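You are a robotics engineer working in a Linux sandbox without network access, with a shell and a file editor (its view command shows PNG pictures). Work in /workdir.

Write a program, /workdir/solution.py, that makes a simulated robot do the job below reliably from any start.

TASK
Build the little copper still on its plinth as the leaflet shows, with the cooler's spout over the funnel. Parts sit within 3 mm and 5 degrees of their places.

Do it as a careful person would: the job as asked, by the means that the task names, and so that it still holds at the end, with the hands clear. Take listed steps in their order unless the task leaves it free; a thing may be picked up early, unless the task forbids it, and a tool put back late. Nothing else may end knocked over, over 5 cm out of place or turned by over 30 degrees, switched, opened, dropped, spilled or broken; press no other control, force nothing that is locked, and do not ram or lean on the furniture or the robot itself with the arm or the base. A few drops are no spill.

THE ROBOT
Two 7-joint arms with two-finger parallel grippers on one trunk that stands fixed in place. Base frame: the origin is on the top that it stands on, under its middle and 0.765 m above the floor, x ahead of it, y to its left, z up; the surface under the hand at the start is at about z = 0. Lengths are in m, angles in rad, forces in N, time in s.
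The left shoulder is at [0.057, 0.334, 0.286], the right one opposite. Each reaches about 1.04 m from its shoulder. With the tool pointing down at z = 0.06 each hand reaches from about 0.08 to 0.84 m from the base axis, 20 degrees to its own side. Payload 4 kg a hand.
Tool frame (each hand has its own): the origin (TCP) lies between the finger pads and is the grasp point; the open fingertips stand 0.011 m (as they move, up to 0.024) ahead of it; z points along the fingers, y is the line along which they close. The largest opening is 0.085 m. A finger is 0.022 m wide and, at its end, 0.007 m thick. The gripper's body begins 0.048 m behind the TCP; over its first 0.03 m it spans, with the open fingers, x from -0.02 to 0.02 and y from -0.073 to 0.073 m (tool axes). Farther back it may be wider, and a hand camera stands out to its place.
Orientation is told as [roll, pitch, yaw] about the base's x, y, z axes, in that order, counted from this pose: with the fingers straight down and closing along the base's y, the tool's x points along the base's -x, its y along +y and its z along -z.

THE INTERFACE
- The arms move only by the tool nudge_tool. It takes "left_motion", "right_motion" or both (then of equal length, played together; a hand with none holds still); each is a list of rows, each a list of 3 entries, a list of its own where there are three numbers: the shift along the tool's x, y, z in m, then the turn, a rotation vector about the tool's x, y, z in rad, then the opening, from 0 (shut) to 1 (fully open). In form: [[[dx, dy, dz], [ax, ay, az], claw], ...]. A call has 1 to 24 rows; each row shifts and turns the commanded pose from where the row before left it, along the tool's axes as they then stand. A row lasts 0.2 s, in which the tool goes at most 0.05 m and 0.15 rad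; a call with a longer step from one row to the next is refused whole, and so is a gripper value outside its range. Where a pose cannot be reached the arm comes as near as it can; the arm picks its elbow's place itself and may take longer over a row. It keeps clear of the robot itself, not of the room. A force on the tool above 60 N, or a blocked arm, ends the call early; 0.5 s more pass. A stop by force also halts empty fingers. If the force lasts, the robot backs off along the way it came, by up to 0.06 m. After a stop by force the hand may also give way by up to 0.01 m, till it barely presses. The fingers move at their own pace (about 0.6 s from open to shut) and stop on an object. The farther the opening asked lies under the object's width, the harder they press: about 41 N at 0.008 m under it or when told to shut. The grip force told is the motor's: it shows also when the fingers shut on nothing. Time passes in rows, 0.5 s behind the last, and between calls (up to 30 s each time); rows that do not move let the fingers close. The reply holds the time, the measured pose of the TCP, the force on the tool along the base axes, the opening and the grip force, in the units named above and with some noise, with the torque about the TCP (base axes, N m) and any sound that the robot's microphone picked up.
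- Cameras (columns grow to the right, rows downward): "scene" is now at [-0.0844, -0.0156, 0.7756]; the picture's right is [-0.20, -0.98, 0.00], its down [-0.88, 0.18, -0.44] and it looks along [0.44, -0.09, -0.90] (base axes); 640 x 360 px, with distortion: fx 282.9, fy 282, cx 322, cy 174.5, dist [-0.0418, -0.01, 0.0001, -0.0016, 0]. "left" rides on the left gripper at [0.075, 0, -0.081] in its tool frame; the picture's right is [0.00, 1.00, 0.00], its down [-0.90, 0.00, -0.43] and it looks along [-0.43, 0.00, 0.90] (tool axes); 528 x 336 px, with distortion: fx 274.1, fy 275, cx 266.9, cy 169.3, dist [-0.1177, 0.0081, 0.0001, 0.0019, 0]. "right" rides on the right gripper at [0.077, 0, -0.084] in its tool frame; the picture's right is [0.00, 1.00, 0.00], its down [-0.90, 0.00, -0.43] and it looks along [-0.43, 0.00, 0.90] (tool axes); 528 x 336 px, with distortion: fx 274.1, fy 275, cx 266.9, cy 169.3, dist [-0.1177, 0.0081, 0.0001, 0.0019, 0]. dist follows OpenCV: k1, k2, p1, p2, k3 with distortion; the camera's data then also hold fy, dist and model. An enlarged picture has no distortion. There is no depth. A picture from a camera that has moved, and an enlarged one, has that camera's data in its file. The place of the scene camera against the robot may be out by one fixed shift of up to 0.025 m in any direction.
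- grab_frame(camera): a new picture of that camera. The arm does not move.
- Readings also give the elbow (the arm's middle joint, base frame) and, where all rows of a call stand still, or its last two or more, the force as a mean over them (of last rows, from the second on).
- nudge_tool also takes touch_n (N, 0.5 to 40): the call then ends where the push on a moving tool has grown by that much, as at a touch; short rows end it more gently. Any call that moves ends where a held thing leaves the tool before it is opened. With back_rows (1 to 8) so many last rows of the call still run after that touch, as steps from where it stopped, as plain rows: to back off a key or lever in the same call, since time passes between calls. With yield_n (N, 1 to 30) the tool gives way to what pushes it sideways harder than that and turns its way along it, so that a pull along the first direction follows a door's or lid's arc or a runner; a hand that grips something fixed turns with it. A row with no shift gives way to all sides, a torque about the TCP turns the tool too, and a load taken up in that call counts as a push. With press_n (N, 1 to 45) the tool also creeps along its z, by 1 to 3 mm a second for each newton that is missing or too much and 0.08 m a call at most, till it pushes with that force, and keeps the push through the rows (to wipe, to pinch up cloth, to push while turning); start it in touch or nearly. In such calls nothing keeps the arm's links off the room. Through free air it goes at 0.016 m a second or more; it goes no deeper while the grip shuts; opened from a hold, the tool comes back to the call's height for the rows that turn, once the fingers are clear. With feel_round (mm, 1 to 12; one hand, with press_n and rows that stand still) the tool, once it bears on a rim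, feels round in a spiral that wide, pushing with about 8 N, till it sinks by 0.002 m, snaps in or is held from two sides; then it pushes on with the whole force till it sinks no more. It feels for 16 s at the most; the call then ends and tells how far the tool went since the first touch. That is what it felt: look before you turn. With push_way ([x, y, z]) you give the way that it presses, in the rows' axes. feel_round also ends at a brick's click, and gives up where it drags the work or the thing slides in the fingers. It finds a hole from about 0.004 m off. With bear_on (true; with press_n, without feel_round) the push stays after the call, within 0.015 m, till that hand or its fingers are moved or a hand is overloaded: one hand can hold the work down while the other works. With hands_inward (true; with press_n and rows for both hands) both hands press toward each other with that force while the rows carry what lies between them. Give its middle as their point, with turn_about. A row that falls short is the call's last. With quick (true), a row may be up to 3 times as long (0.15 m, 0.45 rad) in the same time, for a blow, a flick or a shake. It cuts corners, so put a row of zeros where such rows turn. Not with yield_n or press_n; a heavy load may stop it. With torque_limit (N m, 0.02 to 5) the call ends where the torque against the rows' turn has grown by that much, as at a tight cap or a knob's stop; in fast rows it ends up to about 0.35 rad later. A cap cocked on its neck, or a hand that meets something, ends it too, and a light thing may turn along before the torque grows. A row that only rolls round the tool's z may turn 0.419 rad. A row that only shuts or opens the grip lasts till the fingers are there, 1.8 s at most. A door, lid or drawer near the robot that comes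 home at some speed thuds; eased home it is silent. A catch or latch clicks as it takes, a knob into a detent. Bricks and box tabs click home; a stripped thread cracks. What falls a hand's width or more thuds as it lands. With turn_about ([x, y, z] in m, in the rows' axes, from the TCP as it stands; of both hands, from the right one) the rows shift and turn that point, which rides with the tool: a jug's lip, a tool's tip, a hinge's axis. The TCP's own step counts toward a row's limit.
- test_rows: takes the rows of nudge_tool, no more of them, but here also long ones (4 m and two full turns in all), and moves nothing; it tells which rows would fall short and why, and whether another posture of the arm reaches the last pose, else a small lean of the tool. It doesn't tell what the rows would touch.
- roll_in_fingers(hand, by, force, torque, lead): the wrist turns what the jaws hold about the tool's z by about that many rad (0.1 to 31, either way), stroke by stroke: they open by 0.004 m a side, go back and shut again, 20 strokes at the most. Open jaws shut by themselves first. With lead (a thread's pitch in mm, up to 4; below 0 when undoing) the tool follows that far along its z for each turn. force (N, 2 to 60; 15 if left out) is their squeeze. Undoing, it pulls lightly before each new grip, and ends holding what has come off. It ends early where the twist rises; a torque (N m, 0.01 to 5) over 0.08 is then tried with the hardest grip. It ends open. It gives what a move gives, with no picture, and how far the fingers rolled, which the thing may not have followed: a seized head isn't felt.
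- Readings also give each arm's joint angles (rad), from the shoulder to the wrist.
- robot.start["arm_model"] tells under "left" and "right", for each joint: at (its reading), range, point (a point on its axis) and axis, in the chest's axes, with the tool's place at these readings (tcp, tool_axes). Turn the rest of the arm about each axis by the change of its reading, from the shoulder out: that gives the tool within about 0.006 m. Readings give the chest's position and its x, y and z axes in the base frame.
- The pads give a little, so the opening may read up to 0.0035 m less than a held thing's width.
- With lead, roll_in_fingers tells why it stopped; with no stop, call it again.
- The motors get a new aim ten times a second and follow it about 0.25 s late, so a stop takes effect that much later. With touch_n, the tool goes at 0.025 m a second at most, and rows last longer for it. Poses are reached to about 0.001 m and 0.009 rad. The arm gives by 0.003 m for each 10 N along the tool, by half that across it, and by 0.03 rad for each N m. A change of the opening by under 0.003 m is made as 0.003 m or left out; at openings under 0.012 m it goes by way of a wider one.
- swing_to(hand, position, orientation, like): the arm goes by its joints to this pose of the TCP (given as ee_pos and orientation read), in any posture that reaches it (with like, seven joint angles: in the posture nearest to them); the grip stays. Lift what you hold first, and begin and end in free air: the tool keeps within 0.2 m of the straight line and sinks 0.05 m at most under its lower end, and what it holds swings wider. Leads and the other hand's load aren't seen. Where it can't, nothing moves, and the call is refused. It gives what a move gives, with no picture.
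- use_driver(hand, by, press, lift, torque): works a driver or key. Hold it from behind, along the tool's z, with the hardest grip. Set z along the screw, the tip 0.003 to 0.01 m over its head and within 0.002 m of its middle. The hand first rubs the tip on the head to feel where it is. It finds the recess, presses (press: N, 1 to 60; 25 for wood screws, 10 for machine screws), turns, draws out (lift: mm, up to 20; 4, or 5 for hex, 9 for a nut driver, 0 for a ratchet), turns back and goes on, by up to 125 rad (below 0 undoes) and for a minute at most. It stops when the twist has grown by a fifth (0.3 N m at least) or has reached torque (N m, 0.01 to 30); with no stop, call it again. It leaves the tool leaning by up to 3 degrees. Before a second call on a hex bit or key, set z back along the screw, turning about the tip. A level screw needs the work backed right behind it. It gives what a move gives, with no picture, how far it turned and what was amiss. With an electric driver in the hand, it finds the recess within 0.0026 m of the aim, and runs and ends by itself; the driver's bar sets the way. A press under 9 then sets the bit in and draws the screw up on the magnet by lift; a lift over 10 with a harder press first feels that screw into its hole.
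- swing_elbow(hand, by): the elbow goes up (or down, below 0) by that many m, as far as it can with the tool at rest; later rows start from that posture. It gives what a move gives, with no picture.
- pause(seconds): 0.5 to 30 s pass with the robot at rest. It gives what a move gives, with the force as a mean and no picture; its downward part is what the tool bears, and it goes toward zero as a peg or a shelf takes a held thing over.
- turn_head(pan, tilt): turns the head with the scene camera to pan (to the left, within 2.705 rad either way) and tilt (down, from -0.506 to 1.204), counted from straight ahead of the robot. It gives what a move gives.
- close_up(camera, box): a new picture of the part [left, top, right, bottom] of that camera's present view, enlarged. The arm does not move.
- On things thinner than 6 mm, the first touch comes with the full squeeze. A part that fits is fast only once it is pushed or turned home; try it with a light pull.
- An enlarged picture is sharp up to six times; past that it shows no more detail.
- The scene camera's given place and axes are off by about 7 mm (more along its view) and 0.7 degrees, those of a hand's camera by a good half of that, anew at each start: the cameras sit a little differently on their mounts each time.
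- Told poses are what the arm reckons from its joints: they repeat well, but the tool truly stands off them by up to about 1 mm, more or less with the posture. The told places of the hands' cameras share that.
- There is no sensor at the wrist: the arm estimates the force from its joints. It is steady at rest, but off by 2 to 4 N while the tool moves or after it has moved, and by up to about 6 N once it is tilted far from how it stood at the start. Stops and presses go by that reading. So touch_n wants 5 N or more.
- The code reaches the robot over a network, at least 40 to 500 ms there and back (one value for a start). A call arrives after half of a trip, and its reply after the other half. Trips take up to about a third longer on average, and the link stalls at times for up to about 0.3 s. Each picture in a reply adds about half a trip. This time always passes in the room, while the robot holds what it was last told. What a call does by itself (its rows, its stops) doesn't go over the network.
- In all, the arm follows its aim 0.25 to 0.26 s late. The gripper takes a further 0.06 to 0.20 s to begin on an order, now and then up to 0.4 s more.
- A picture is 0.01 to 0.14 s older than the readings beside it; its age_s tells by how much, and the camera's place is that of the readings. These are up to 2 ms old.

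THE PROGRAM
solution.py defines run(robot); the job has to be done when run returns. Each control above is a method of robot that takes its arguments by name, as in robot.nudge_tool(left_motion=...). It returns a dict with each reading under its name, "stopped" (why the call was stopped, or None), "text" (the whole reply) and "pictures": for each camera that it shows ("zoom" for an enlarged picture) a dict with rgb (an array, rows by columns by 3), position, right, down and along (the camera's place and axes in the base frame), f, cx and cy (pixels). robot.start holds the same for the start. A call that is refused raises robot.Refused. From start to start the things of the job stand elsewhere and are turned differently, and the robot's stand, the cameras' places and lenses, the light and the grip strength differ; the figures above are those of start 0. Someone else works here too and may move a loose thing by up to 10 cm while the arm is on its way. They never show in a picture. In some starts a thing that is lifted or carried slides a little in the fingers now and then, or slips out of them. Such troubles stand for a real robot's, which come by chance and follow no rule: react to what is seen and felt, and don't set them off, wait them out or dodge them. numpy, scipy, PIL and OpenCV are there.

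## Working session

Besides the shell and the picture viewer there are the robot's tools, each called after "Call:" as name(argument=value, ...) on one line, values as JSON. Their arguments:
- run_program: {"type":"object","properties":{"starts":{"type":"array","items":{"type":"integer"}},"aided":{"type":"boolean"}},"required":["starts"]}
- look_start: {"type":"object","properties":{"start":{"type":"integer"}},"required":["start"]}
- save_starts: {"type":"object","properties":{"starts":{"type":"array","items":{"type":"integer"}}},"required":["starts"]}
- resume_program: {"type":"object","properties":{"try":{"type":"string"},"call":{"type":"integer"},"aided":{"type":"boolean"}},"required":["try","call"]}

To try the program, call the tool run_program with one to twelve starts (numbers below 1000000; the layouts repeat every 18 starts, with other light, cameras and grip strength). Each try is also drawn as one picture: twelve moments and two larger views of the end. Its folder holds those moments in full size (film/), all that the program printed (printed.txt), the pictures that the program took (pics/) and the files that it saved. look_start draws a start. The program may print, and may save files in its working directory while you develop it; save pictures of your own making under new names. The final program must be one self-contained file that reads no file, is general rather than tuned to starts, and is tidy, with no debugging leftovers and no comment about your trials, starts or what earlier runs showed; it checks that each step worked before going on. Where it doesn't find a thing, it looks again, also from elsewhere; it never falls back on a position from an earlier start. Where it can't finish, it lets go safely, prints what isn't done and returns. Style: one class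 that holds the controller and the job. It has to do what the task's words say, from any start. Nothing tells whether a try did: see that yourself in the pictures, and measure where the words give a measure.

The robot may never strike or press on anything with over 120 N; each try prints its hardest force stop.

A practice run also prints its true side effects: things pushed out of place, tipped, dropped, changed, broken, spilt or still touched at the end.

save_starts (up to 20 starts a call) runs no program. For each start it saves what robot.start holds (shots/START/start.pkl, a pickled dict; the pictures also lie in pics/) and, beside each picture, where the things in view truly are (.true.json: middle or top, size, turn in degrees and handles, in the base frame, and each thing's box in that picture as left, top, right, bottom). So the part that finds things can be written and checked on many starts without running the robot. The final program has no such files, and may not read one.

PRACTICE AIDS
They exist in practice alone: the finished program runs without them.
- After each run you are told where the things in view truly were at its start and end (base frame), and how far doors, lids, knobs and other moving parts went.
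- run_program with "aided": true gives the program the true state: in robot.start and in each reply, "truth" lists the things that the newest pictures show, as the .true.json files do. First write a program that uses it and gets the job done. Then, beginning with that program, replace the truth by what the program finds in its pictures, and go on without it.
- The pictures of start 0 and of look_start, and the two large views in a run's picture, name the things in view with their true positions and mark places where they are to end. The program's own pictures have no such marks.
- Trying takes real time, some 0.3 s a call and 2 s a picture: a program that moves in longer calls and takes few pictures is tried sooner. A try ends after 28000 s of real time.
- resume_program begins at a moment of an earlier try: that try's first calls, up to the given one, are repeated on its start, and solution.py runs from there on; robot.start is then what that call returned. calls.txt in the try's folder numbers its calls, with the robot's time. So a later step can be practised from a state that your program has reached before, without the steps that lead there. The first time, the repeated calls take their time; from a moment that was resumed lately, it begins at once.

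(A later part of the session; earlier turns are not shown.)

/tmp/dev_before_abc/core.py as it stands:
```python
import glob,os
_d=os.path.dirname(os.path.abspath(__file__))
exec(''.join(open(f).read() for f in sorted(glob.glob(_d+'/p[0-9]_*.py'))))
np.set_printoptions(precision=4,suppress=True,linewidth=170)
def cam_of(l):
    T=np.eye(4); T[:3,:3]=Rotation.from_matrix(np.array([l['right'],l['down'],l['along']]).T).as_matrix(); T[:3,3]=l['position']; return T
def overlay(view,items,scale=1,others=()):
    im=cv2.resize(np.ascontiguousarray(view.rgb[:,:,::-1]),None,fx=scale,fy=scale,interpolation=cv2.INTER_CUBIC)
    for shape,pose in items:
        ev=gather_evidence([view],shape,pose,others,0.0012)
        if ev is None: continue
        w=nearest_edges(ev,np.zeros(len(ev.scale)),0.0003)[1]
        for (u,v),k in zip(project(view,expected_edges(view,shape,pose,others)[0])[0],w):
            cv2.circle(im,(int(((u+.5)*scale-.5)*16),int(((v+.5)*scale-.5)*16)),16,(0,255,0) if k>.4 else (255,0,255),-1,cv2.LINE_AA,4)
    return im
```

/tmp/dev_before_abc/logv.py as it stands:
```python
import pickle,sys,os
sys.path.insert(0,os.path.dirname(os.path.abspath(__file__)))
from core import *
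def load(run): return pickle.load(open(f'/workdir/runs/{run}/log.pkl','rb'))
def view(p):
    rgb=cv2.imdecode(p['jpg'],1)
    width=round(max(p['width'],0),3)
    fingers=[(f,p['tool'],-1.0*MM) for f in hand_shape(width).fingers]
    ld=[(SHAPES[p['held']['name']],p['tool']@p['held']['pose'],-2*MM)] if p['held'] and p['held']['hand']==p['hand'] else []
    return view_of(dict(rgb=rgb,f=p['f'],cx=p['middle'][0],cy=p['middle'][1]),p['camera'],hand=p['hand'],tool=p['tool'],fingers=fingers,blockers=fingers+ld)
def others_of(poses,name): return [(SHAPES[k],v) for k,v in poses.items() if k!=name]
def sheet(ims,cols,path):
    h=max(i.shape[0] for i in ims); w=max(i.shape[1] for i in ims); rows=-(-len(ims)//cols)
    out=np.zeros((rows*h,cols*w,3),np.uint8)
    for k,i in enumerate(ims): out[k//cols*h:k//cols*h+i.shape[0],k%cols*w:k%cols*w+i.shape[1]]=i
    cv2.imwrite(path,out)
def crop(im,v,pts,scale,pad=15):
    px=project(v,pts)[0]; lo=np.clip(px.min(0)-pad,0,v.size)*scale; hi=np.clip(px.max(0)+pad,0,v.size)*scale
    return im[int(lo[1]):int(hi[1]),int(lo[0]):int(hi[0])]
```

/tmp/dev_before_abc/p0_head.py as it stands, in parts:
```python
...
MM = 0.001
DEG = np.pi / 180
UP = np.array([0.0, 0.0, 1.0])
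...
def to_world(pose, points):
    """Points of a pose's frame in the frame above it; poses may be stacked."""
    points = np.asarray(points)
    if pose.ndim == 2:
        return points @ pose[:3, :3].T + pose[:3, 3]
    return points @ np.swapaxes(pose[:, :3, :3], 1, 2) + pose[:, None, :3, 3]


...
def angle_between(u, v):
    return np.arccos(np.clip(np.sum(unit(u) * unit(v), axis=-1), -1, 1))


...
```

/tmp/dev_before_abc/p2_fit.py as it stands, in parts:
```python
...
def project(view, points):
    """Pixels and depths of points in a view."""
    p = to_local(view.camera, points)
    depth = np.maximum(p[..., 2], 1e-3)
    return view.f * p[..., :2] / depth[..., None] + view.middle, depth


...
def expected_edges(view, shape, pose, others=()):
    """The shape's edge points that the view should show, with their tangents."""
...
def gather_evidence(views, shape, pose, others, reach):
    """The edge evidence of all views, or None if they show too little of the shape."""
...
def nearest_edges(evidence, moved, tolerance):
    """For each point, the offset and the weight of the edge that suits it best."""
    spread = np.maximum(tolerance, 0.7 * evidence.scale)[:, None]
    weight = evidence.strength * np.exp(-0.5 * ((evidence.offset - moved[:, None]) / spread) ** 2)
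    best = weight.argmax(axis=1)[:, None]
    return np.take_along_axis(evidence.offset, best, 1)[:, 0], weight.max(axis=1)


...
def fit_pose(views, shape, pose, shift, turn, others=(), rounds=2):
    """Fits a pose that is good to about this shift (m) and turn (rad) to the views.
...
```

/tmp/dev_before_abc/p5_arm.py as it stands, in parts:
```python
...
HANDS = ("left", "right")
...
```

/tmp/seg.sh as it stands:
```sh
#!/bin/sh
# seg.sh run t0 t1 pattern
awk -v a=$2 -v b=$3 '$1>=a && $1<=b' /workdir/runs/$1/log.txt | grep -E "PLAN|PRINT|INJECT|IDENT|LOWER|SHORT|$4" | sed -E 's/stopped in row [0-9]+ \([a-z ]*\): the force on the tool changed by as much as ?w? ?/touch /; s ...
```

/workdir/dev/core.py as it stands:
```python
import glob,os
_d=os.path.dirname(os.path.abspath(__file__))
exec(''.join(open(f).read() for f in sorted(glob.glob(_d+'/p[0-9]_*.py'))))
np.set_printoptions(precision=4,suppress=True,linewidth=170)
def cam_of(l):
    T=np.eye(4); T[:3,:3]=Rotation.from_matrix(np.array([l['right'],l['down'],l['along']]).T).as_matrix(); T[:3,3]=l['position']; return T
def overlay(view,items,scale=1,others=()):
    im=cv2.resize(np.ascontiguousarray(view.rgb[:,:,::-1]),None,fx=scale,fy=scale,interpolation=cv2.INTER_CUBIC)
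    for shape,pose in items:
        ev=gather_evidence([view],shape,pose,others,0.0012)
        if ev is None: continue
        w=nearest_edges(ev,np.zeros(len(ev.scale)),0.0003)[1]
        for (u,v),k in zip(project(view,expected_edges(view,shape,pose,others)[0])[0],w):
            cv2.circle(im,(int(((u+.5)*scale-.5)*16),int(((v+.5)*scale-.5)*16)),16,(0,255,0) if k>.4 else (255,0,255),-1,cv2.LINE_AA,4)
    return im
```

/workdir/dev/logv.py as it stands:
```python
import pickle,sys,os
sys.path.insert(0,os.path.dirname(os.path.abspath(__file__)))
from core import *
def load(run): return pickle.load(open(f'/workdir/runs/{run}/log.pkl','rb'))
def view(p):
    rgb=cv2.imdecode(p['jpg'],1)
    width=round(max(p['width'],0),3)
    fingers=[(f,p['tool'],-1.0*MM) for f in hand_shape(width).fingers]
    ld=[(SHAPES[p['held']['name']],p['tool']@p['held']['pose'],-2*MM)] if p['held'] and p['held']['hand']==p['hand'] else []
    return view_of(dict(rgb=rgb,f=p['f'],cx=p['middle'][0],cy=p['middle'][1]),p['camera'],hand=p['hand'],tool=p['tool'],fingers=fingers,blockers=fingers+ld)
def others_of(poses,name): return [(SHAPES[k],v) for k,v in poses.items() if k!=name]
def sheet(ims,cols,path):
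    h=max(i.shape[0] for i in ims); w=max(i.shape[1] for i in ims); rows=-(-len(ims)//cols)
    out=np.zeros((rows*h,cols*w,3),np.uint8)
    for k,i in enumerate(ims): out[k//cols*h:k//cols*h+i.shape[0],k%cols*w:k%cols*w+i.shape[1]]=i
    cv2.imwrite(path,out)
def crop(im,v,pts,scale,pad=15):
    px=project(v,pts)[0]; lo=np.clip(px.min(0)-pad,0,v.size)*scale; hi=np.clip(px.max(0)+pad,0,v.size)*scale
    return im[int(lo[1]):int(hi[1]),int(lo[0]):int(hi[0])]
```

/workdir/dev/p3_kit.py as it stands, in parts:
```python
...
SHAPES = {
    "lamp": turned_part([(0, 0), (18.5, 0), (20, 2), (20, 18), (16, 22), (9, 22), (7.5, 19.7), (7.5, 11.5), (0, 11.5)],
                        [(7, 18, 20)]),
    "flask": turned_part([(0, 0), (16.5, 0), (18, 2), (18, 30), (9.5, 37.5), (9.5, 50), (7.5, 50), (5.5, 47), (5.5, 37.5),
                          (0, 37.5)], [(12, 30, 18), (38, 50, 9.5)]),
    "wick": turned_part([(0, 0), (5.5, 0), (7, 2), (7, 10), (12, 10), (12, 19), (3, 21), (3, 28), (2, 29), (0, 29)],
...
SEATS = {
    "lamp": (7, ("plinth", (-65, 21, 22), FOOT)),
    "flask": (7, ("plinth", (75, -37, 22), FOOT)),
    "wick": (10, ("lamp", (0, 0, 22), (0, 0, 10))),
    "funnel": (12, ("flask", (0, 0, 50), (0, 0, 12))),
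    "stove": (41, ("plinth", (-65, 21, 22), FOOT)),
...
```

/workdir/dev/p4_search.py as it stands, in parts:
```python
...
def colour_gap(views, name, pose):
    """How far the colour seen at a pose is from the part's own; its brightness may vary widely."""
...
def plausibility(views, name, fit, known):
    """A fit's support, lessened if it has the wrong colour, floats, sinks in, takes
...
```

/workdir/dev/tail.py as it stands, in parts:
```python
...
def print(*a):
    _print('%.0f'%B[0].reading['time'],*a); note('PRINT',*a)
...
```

```bash
cd /workdir; export OMP_NUM_THREADS=1 OPENBLAS_NUM_THREADS=1; /tmp/seg.sh 023_start22 0 600 'STUDY|CAL' 900 | grep -v -E "touch SHORT"; grep -h -E "IDENT 15" runs/023_start21/log.txt | cut -c1-900; cat > /tmp/q4.py <<'EOF'
import sys,re,time; sys.path.insert(0,'/workdir/dev')
from logv import *
ims=[]
for run,name,k in (('023_start21','stove',None),('023_start22','column',-1),('023_start22','column',0)):
    L=load(run); views=[view({**p,'camera':p['tool']@L['mount'][p['hand']]}) for p in L['pics'][:14]]
    ps=[p['poses'] for p in L['pics'] if name in p['poses'] and name not in p['built']]; poses=ps[k or 0]; S=SHAPES[name]; oth=others_of(poses,name)
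    f=fit_pose(views,S,poses[name],MM,0.02,oth); P=f.pose
    print(run,name,to_world(P,S.centre),'%.0f'%(angle_between(P[:3,2],UP)/DEG),'sup %.2f n %d pl %.2f col %.2f'%(f.support,f.count,plausibility(views,name,f,oth),colour_gap(views,name,P)))
    row=[crop(overlay(v,[(S,P)],2),v,to_world(P,S.skin),2,20) for v in views if len(expected_edges(v,S,P)[0])>100][:5]
    ims+=row+[row[0]*0]*(5-len(row))
sheet(ims,5,'/tmp/a.png')
EOF
python /tmp/q4.py
```

```text
 124.5 c49 CAL trust 9.3 [ 279.3 -109.01 -0.03] -88.56720263877934 [(array([-1.21, -4.15, 2.74]), array([-1.91, 2.31, -0.89])), (array([-1.52, 4.1 , -7.68]), array([-3.26, 5.16, -8.81]))]
 124.5 c49 IDENT 15 -> {'funnel': ([0.21, -0.414, 0.008], 0.6), 'head': ([0.332, -0.303, 0.008], 0.52), 'pedestal': ([0.161, -0.473, 0.008], 0.51), 'pipe': ([0.416, -0.379, 0.008], 0.48), 'thermometer': ([0.271, 0.18, 0.008], 0.49), 'flask': ([0.159, -0.248, 0.018], 0.55), 'tub': ([0.332, -0.45, 0.008], 0.47), 'lamp': ([0.206, 0.11, 0.008], 0.46), 'coil': ([0.261, -0.345, 0.007], 0.44), 'boiler': ([0.426, 0.278, 0.008], 0.44), 'seal': ([0.3, 0.245, 0.02], 0.44), 'column': ([0.213, -0.01, 0.049], 0.44), 'basket': ([0.395, 0.095, 0.008], 0.42), 'stove': ([0.17, 0.277, 0.006], 0.4), 'wick': ([0.175, 0.2, 0.008], 0.38)}
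 183.7 c58 STUDY tub True pl 0.53 [ 331.29 -449.7 7.94]
 215.1 c67 STUDY lamp True pl 0.55 [205.7 109.87 8.03]
 243.2 c75 STUDY coil True pl 0.48 [ 260.67 -345.04 7.27]
 274.8 c84 STUDY boiler True pl 0.62 [426. 277.53 8.02]
 299.4 c91 STUDY seal True pl 0.46 [299.99 245.63 17.14]
 323.8 c98 STUDY column False pl 0.31 [197.34 -31.45 48.29]
 347.0 c105 STUDY basket True pl 0.58 [394.95 94.65 8.02]
 368.1 c112 STUDY stove True pl 0.45 [170.72 277.18 5.98]
 389.1 c119 STUDY wick True pl 0.52 [175.31 199.89 8.06]
 389.1 c119 IDENT 1 -> {'column': ([0.213, -0.01, 0.049], 0.44)}
 432.7 c126 STUDY column False pl 0.25 [185.36 4.42 41.95]
 432.7 c126 IDENT 1 -> {'column': ([0.169, -0.057, 0.055], 0.46)}
 476.4 c133 STUDY column False pl 0.32 [197.98 -38.72 47.11]
 536.9 c153 move l 21 SHORT None z 331.1 err [ 82.4 -19.2 -28.9] [ -13.31 12.35 -448.98] F [ 0.4 2.2 -1. ] w 85.2/0 q [-3.1, -0.6, -1.5, 1.6, -0.6, 1.6, 2.5]
 549.1 c157 IDENT 1 -> {'column': ([0.298, 0.109, 0.008], 0.43)}
 599.3 c164 STUDY column True pl 0.48 [297.59 108.91 8.04]
 599.3 c164 PLAN lamp right cost 1.5 w 40 open 56 lean 0>0 goal [298.67 -43.52 21.99]
 115.8 c51 IDENT 15 -> {'funnel': ([0.188, -0.318, 0.008], 0.72), 'tub': ([0.352, -0.297, 0.008], 0.65), 'head': ([0.236, -0.24, 0.008], 0.65), 'lamp': ([0.217, 0.126, 0.008], 0.65), 'boiler': ([0.448, 0.297, 0.008], 0.62), 'thermometer': ([0.172, 0.271, 0.008], 0.63), 'seal': ([0.297, 0.307, 0.008], 0.61), 'column': ([0.297, 0.159, 0.008], 0.6), 'wick': ([0.194, 0.213, 0.008], 0.62), 'basket': ([0.366, 0.191, 0.008], 0.55), 'pipe': ([0.413, -0.329, 0.008], 0.54), 'coil': ([0.27, -0.322, 0.007], 0.52), 'flask': ([0.145, -0.238, 0.018], 0.62), 'pedestal': ([0.203, -0.434, 0.017], 0.6), 'stove': ([0.208, 0.009, 0.037], 0.49)} real 452
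023_start21 stove [0.1822 0.0096 0.0409] 81 sup 0.74 n 467 pl 0.72 col 0.25
023_start22 column [ 0.3004 -0.0456  0.1578] 0 sup 0.05 n 966 pl -0.01 col 0.15
023_start22 column [ 0.1903 -0.0103  0.0518] 82 sup 0.69 n 478 pl 0.61 col 0.38
```

View /tmp/a.png

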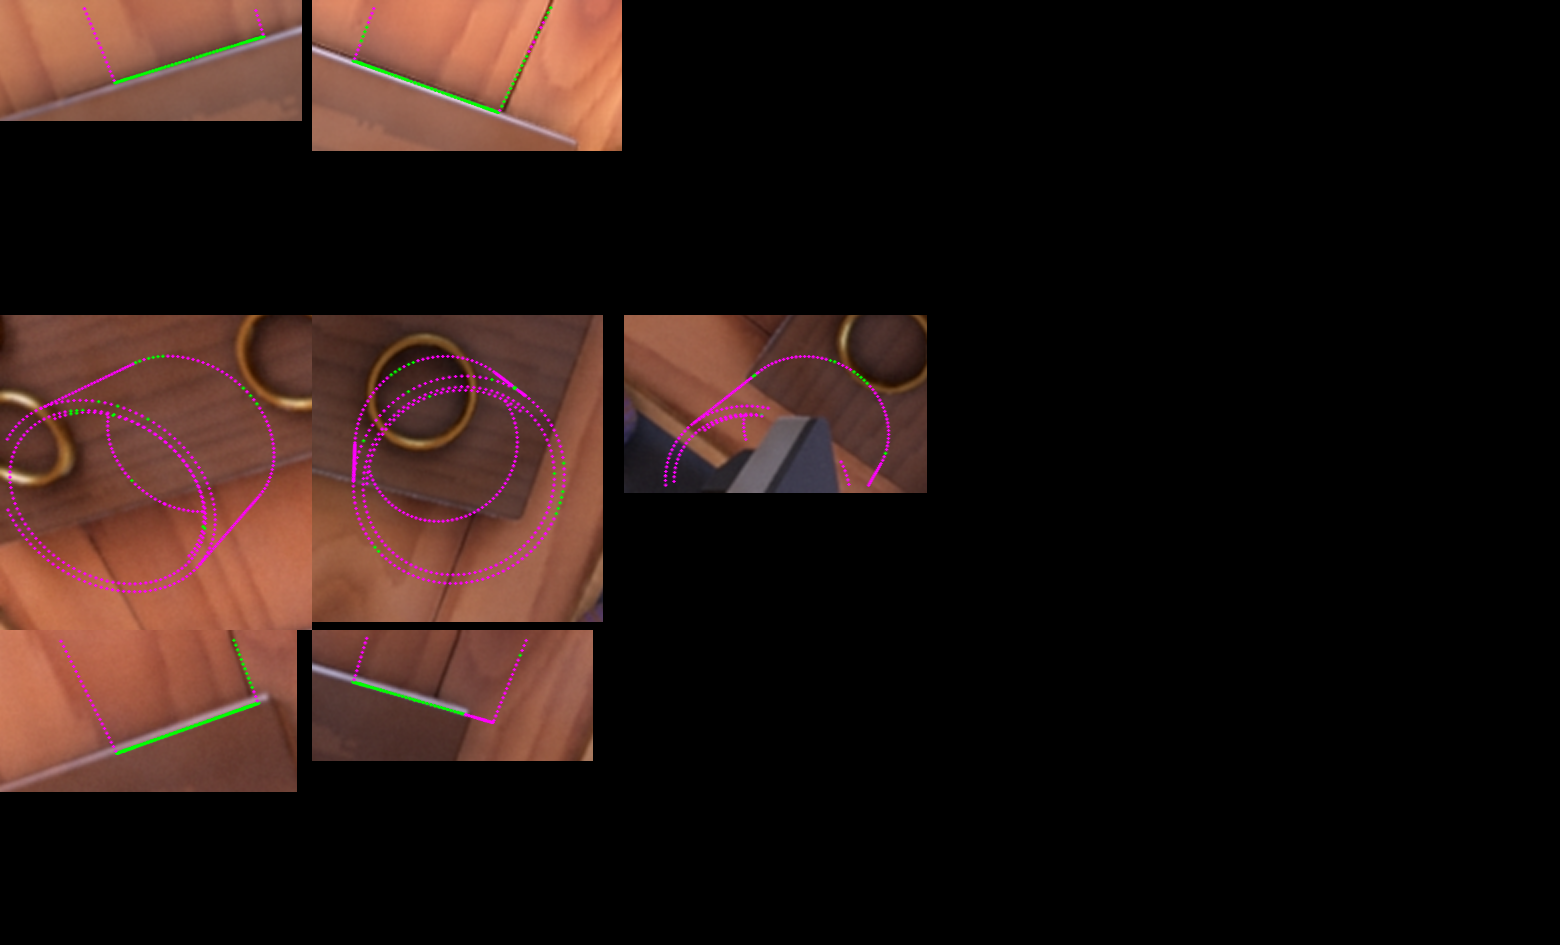

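```bash
cd /workdir; export OMP_NUM_THREADS=1 OPENBLAS_NUM_THREADS=1; cat > /tmp/q5.py <<'EOF'
import sys,re,time,glob; sys.path.insert(0,'/workdir/dev')
from logv import *
import core
LEFT='lamp wick stove boiler seal column basket thermometer'.split()
def stats(views,name,P,oth):
    S=SHAPES[name]; f=fit_pose(views,S,P,MM,0.02,oth); W=[];U=[]
    for v in views:
        ev=gather_evidence([v],S,f.pose,oth,1.2*MM)
        if ev is None: continue
        w=nearest_edges(ev,0*ev.scale,0.3*MM)[1]; px=project(v,expected_edges(v,S,f.pose,oth)[0])[0]*np.median(ev.scale)
        n=cKDTree(px).query_ball_point(px,1.0*MM,return_length=True); W.append(w); U.append(1/n)
    W=np.concatenate(W);U=np.concatenate(U)
    return W.mean(),W@U/U.sum(),U.mean()
if __name__=='__main__':
  for run in sys.argv[1:]:
    L=load(run); views=[view({**p,'camera':p['tool']@L['mount'][p['hand']]}) for p in L['pics'][:14]]
    full=[p['poses'] for p in L['pics'] if len(p['poses'])==19 and not p['built']][-1]
    out={n:stats(views,n,full[n],others_of(full,n)) for n in SEATS if n!='lamp'}
    sharp=[]
    for h in HANDS:
        vs=[v for v in views if v.hand==h]; g=np.sqrt(np.stack([v.tensor[...,0]+v.tensor[...,2] for v in vs]))
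        sharp.append('%s p50 %.3f p99 %.3f lum %.0f'%(h[0],np.percentile(g,50),np.percentile(g,99),np.mean([v.rgb.mean() for v in vs])))
    a=np.array(list(out.values())); l=np.array([n in LEFT for n in out])
    print(run,'L %.2f R %.2f min %.2f | dedupe L %.2f R %.2f min %.2f eff %.2f'%(a[l,0].mean(),a[~l,0].mean(),a[:,0].min(),a[l,1].mean(),a[~l,1].mean(),a[:,1].min(),a[:,2].mean()),*sharp,flush=True)
    if run=='023_start22': print({n:np.round(x,2).tolist() for n,x in out.items()})
    for r,n in (('023_start21','stove'),('023_start22','column')):
        if r==run: P=[p['poses'] for p in L['pics'] if n in p['poses']][0]; print('  false',n,np.round(stats(views,n,P[n],others_of(P,n)),2))
EOF
(python /tmp/q5.py 023_start18 023_start19 023_start20 023_start21 023_start22 023_start23 022_start9 022_start12 > /tmp/i1.txt 2>&1 & python /tmp/q5.py 019_start13 019_start16 019_start17 019_start6 020_start7 020_start14 020_start15 021_start8 021_start11 021_start2 > /tmp/i2.txt 2>&1; wait); cat /tmp/i1.txt /tmp/i2.txt
```

```text
023_start18 L 0.68 R 0.59 min 0.52 | dedupe L 0.67 R 0.59 min 0.52 eff 0.79 l p50 0.012 p99 0.305 lum 130 r p50 0.009 p99 0.244 lum 138
023_start19 L 0.63 R 0.63 min 0.50 | dedupe L 0.62 R 0.63 min 0.49 eff 0.78 l p50 0.009 p99 0.254 lum 124 r p50 0.010 p99 0.279 lum 118
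023_start20 L 0.67 R 0.63 min 0.54 | dedupe L 0.66 R 0.63 min 0.56 eff 0.78 l p50 0.011 p99 0.316 lum 107 r p50 0.010 p99 0.291 lum 118
023_start21 L 0.61 R 0.63 min 0.54 | dedupe L 0.59 R 0.65 min 0.52 eff 0.75 l p50 0.009 p99 0.225 lum 125 r p50 0.008 p99 0.276 lum 134
  false stove [0.67 0.57 0.39]
023_start22 L 0.42 R 0.53 min 0.34 | dedupe L 0.41 R 0.54 min 0.36 eff 0.79 l p50 0.012 p99 0.212 lum 123 r p50 0.012 p99 0.239 lum 99
{'flask': [0.54, 0.57, 0.75], 'wick': [0.34, 0.36, 0.76], 'funnel': [0.6, 0.6, 0.9], 'stove': [0.39, 0.37, 0.78], 'pedestal': [0.56, 0.52, 0.8], 'boiler': [0.44, 0.45, 0.88], 'tub': [0.52, 0.53, 0.79], 'seal': [0.43, 0.43, 0.85], 'coil': [0.49, 0.48, 0.68], 'column': [0.42, 0.43, 0.78], 'basket': [0.42, 0.41, 0.77], 'head': [0.52, 0.53, 0.84], 'pipe': [0.47, 0.51, 0.73], 'thermometer': [0.5, 0.44, 0.79]}
  false column [0.69 0.46 0.34]
023_start23 L 0.66 R 0.56 min 0.51 | dedupe L 0.64 R 0.56 min 0.54 eff 0.75 l p50 0.010 p99 0.271 lum 127 r p50 0.008 p99 0.233 lum 127
022_start9 L 0.50 R 0.63 min 0.46 | dedupe L 0.49 R 0.64 min 0.44 eff 0.77 l p50 0.009 p99 0.207 lum 133 r p50 0.010 p99 0.269 lum 134
022_start12 L 0.67 R 0.53 min 0.46 | dedupe L 0.66 R 0.53 min 0.47 eff 0.80 l p50 0.010 p99 0.296 lum 125 r p50 0.010 p99 0.214 lum 125
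019_start13 L 0.59 R 0.53 min 0.46 | dedupe L 0.58 R 0.53 min 0.46 eff 0.79 l p50 0.013 p99 0.227 lum 122 r p50 0.012 p99 0.245 lum 122
019_start16 L 0.68 R 0.54 min 0.49 | dedupe L 0.67 R 0.53 min 0.51 eff 0.78 l p50 0.009 p99 0.271 lum 135 r p50 0.008 p99 0.205 lum 134
019_start17 L 0.70 R 0.51 min 0.47 | dedupe L 0.70 R 0.51 min 0.47 eff 0.79 l p50 0.010 p99 0.312 lum 132 r p50 0.008 p99 0.194 lum 143
019_start6 L 0.64 R 0.53 min 0.43 | dedupe L 0.62 R 0.53 min 0.45 eff 0.79 l p50 0.010 p99 0.259 lum 138 r p50 0.010 p99 0.234 lum 135
020_start7 L 0.58 R 0.61 min 0.50 | dedupe L 0.57 R 0.62 min 0.50 eff 0.80 l p50 0.009 p99 0.234 lum 162 r p50 0.011 p99 0.268 lum 129
020_start14 L 0.58 R 0.59 min 0.46 | dedupe L 0.56 R 0.60 min 0.45 eff 0.78 l p50 0.010 p99 0.220 lum 127 r p50 0.009 p99 0.236 lum 133
020_start15 L 0.61 R 0.57 min 0.51 | dedupe L 0.60 R 0.57 min 0.52 eff 0.79 l p50 0.010 p99 0.247 lum 133 r p50 0.010 p99 0.261 lum 123
021_start8 L 0.59 R 0.60 min 0.49 | dedupe L 0.57 R 0.61 min 0.46 eff 0.79 l p50 0.011 p99 0.245 lum 120 r p50 0.009 p99 0.268 lum 117
021_start11 L 0.66 R 0.58 min 0.52 | dedupe L 0.64 R 0.58 min 0.54 eff 0.79 l p50 0.009 p99 0.271 lum 150 r p50 0.010 p99 0.246 lum 132
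021_start2 L 0.59 R 0.58 min 0.48 | dedupe L 0.57 R 0.59 min 0.46 eff 0.78 l p50 0.012 p99 0.231 lum 119 r p50 0.009 p99 0.233 lum 138
```

```bash
cd /workdir; ls dev; wc -l dev/p*.py; cat dev/build.sh; cat /tmp/ed.py; cat /tmp/seg.sh
```

```text
base.py
build.sh
core.py
crop.py
e1.py
e2.py
e3.py
e4.py
e5.py
fake.py
fallen.py
fitprof.py
id2.py
id3.py
id4.py
idtest.py
logv.py
mont.py
old
old_p7_a.txt
optkit.py
optprof.py
ortho.py
p0_head.py
p1_bodies.py
p2_fit.py
p3_kit.py
p4_search.py
p5_arm.py
p6_plan.py
p7_job.py
plantest.py
prof.py
ringfit.py
slides.py
solution_013_dev.txt
sum.sh
tail.py
x1.py
x2.py
    88 dev/p0_head.py
   176 dev/p1_bodies.py
   231 dev/p2_fit.py
   121 dev/p3_kit.py
   227 dev/p4_search.py
   116 dev/p5_arm.py
   313 dev/p6_plan.py
   544 dev/p7_job.py
    21 dev/plantest.py
    17 dev/prof.py
  1854 total
#!/bin/sh
# dev/build.sh [dev [share always]]: joins the pieces into solution.py, with the logging tail (and forced drops) if asked
cd /workdir && cat dev/p[0-9]_*.py > solution.py
[ "$1" = dev ] && cat dev/tail.py >> solution.py
[ -n "$2" ] && echo "DROP_SHARE=$2; DROP_ALWAYS='$3'.split()" >> solution.py
python -c "import solution" && wc -l solution.py; rm -rf __pycache__
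def sub(path,a,b,count=1):
    s=open('/workdir/dev/'+path).read()
    assert s.count(a)>=1,(path,a)
    assert count==0 or s.count(a)==count,(path,a,s.count(a))
    open('/workdir/dev/'+path,'w').write(s.replace(a,b))
def between(path,a,b,new):
    s=open('/workdir/dev/'+path).read()
    i=s.index(a); j=s.index(b,i)
    open('/workdir/dev/'+path,'w').write(s[:i]+new+s[j:])
#!/bin/sh
# seg.sh run t0 t1 pattern
awk -v a=$2 -v b=$3 '$1>=a && $1<=b' /workdir/runs/$1/log.txt | grep -E "PLAN|PRINT|INJECT|IDENT|LOWER|SHORT|$4" | sed -E 's/stopped in row [0-9]+ \([a-z ]*\): the force on the tool changed by as much as ?w? ?/touch /; s/ real [0-9]+//; s/  +/ /g' | cut -c1-${5:-175}
```

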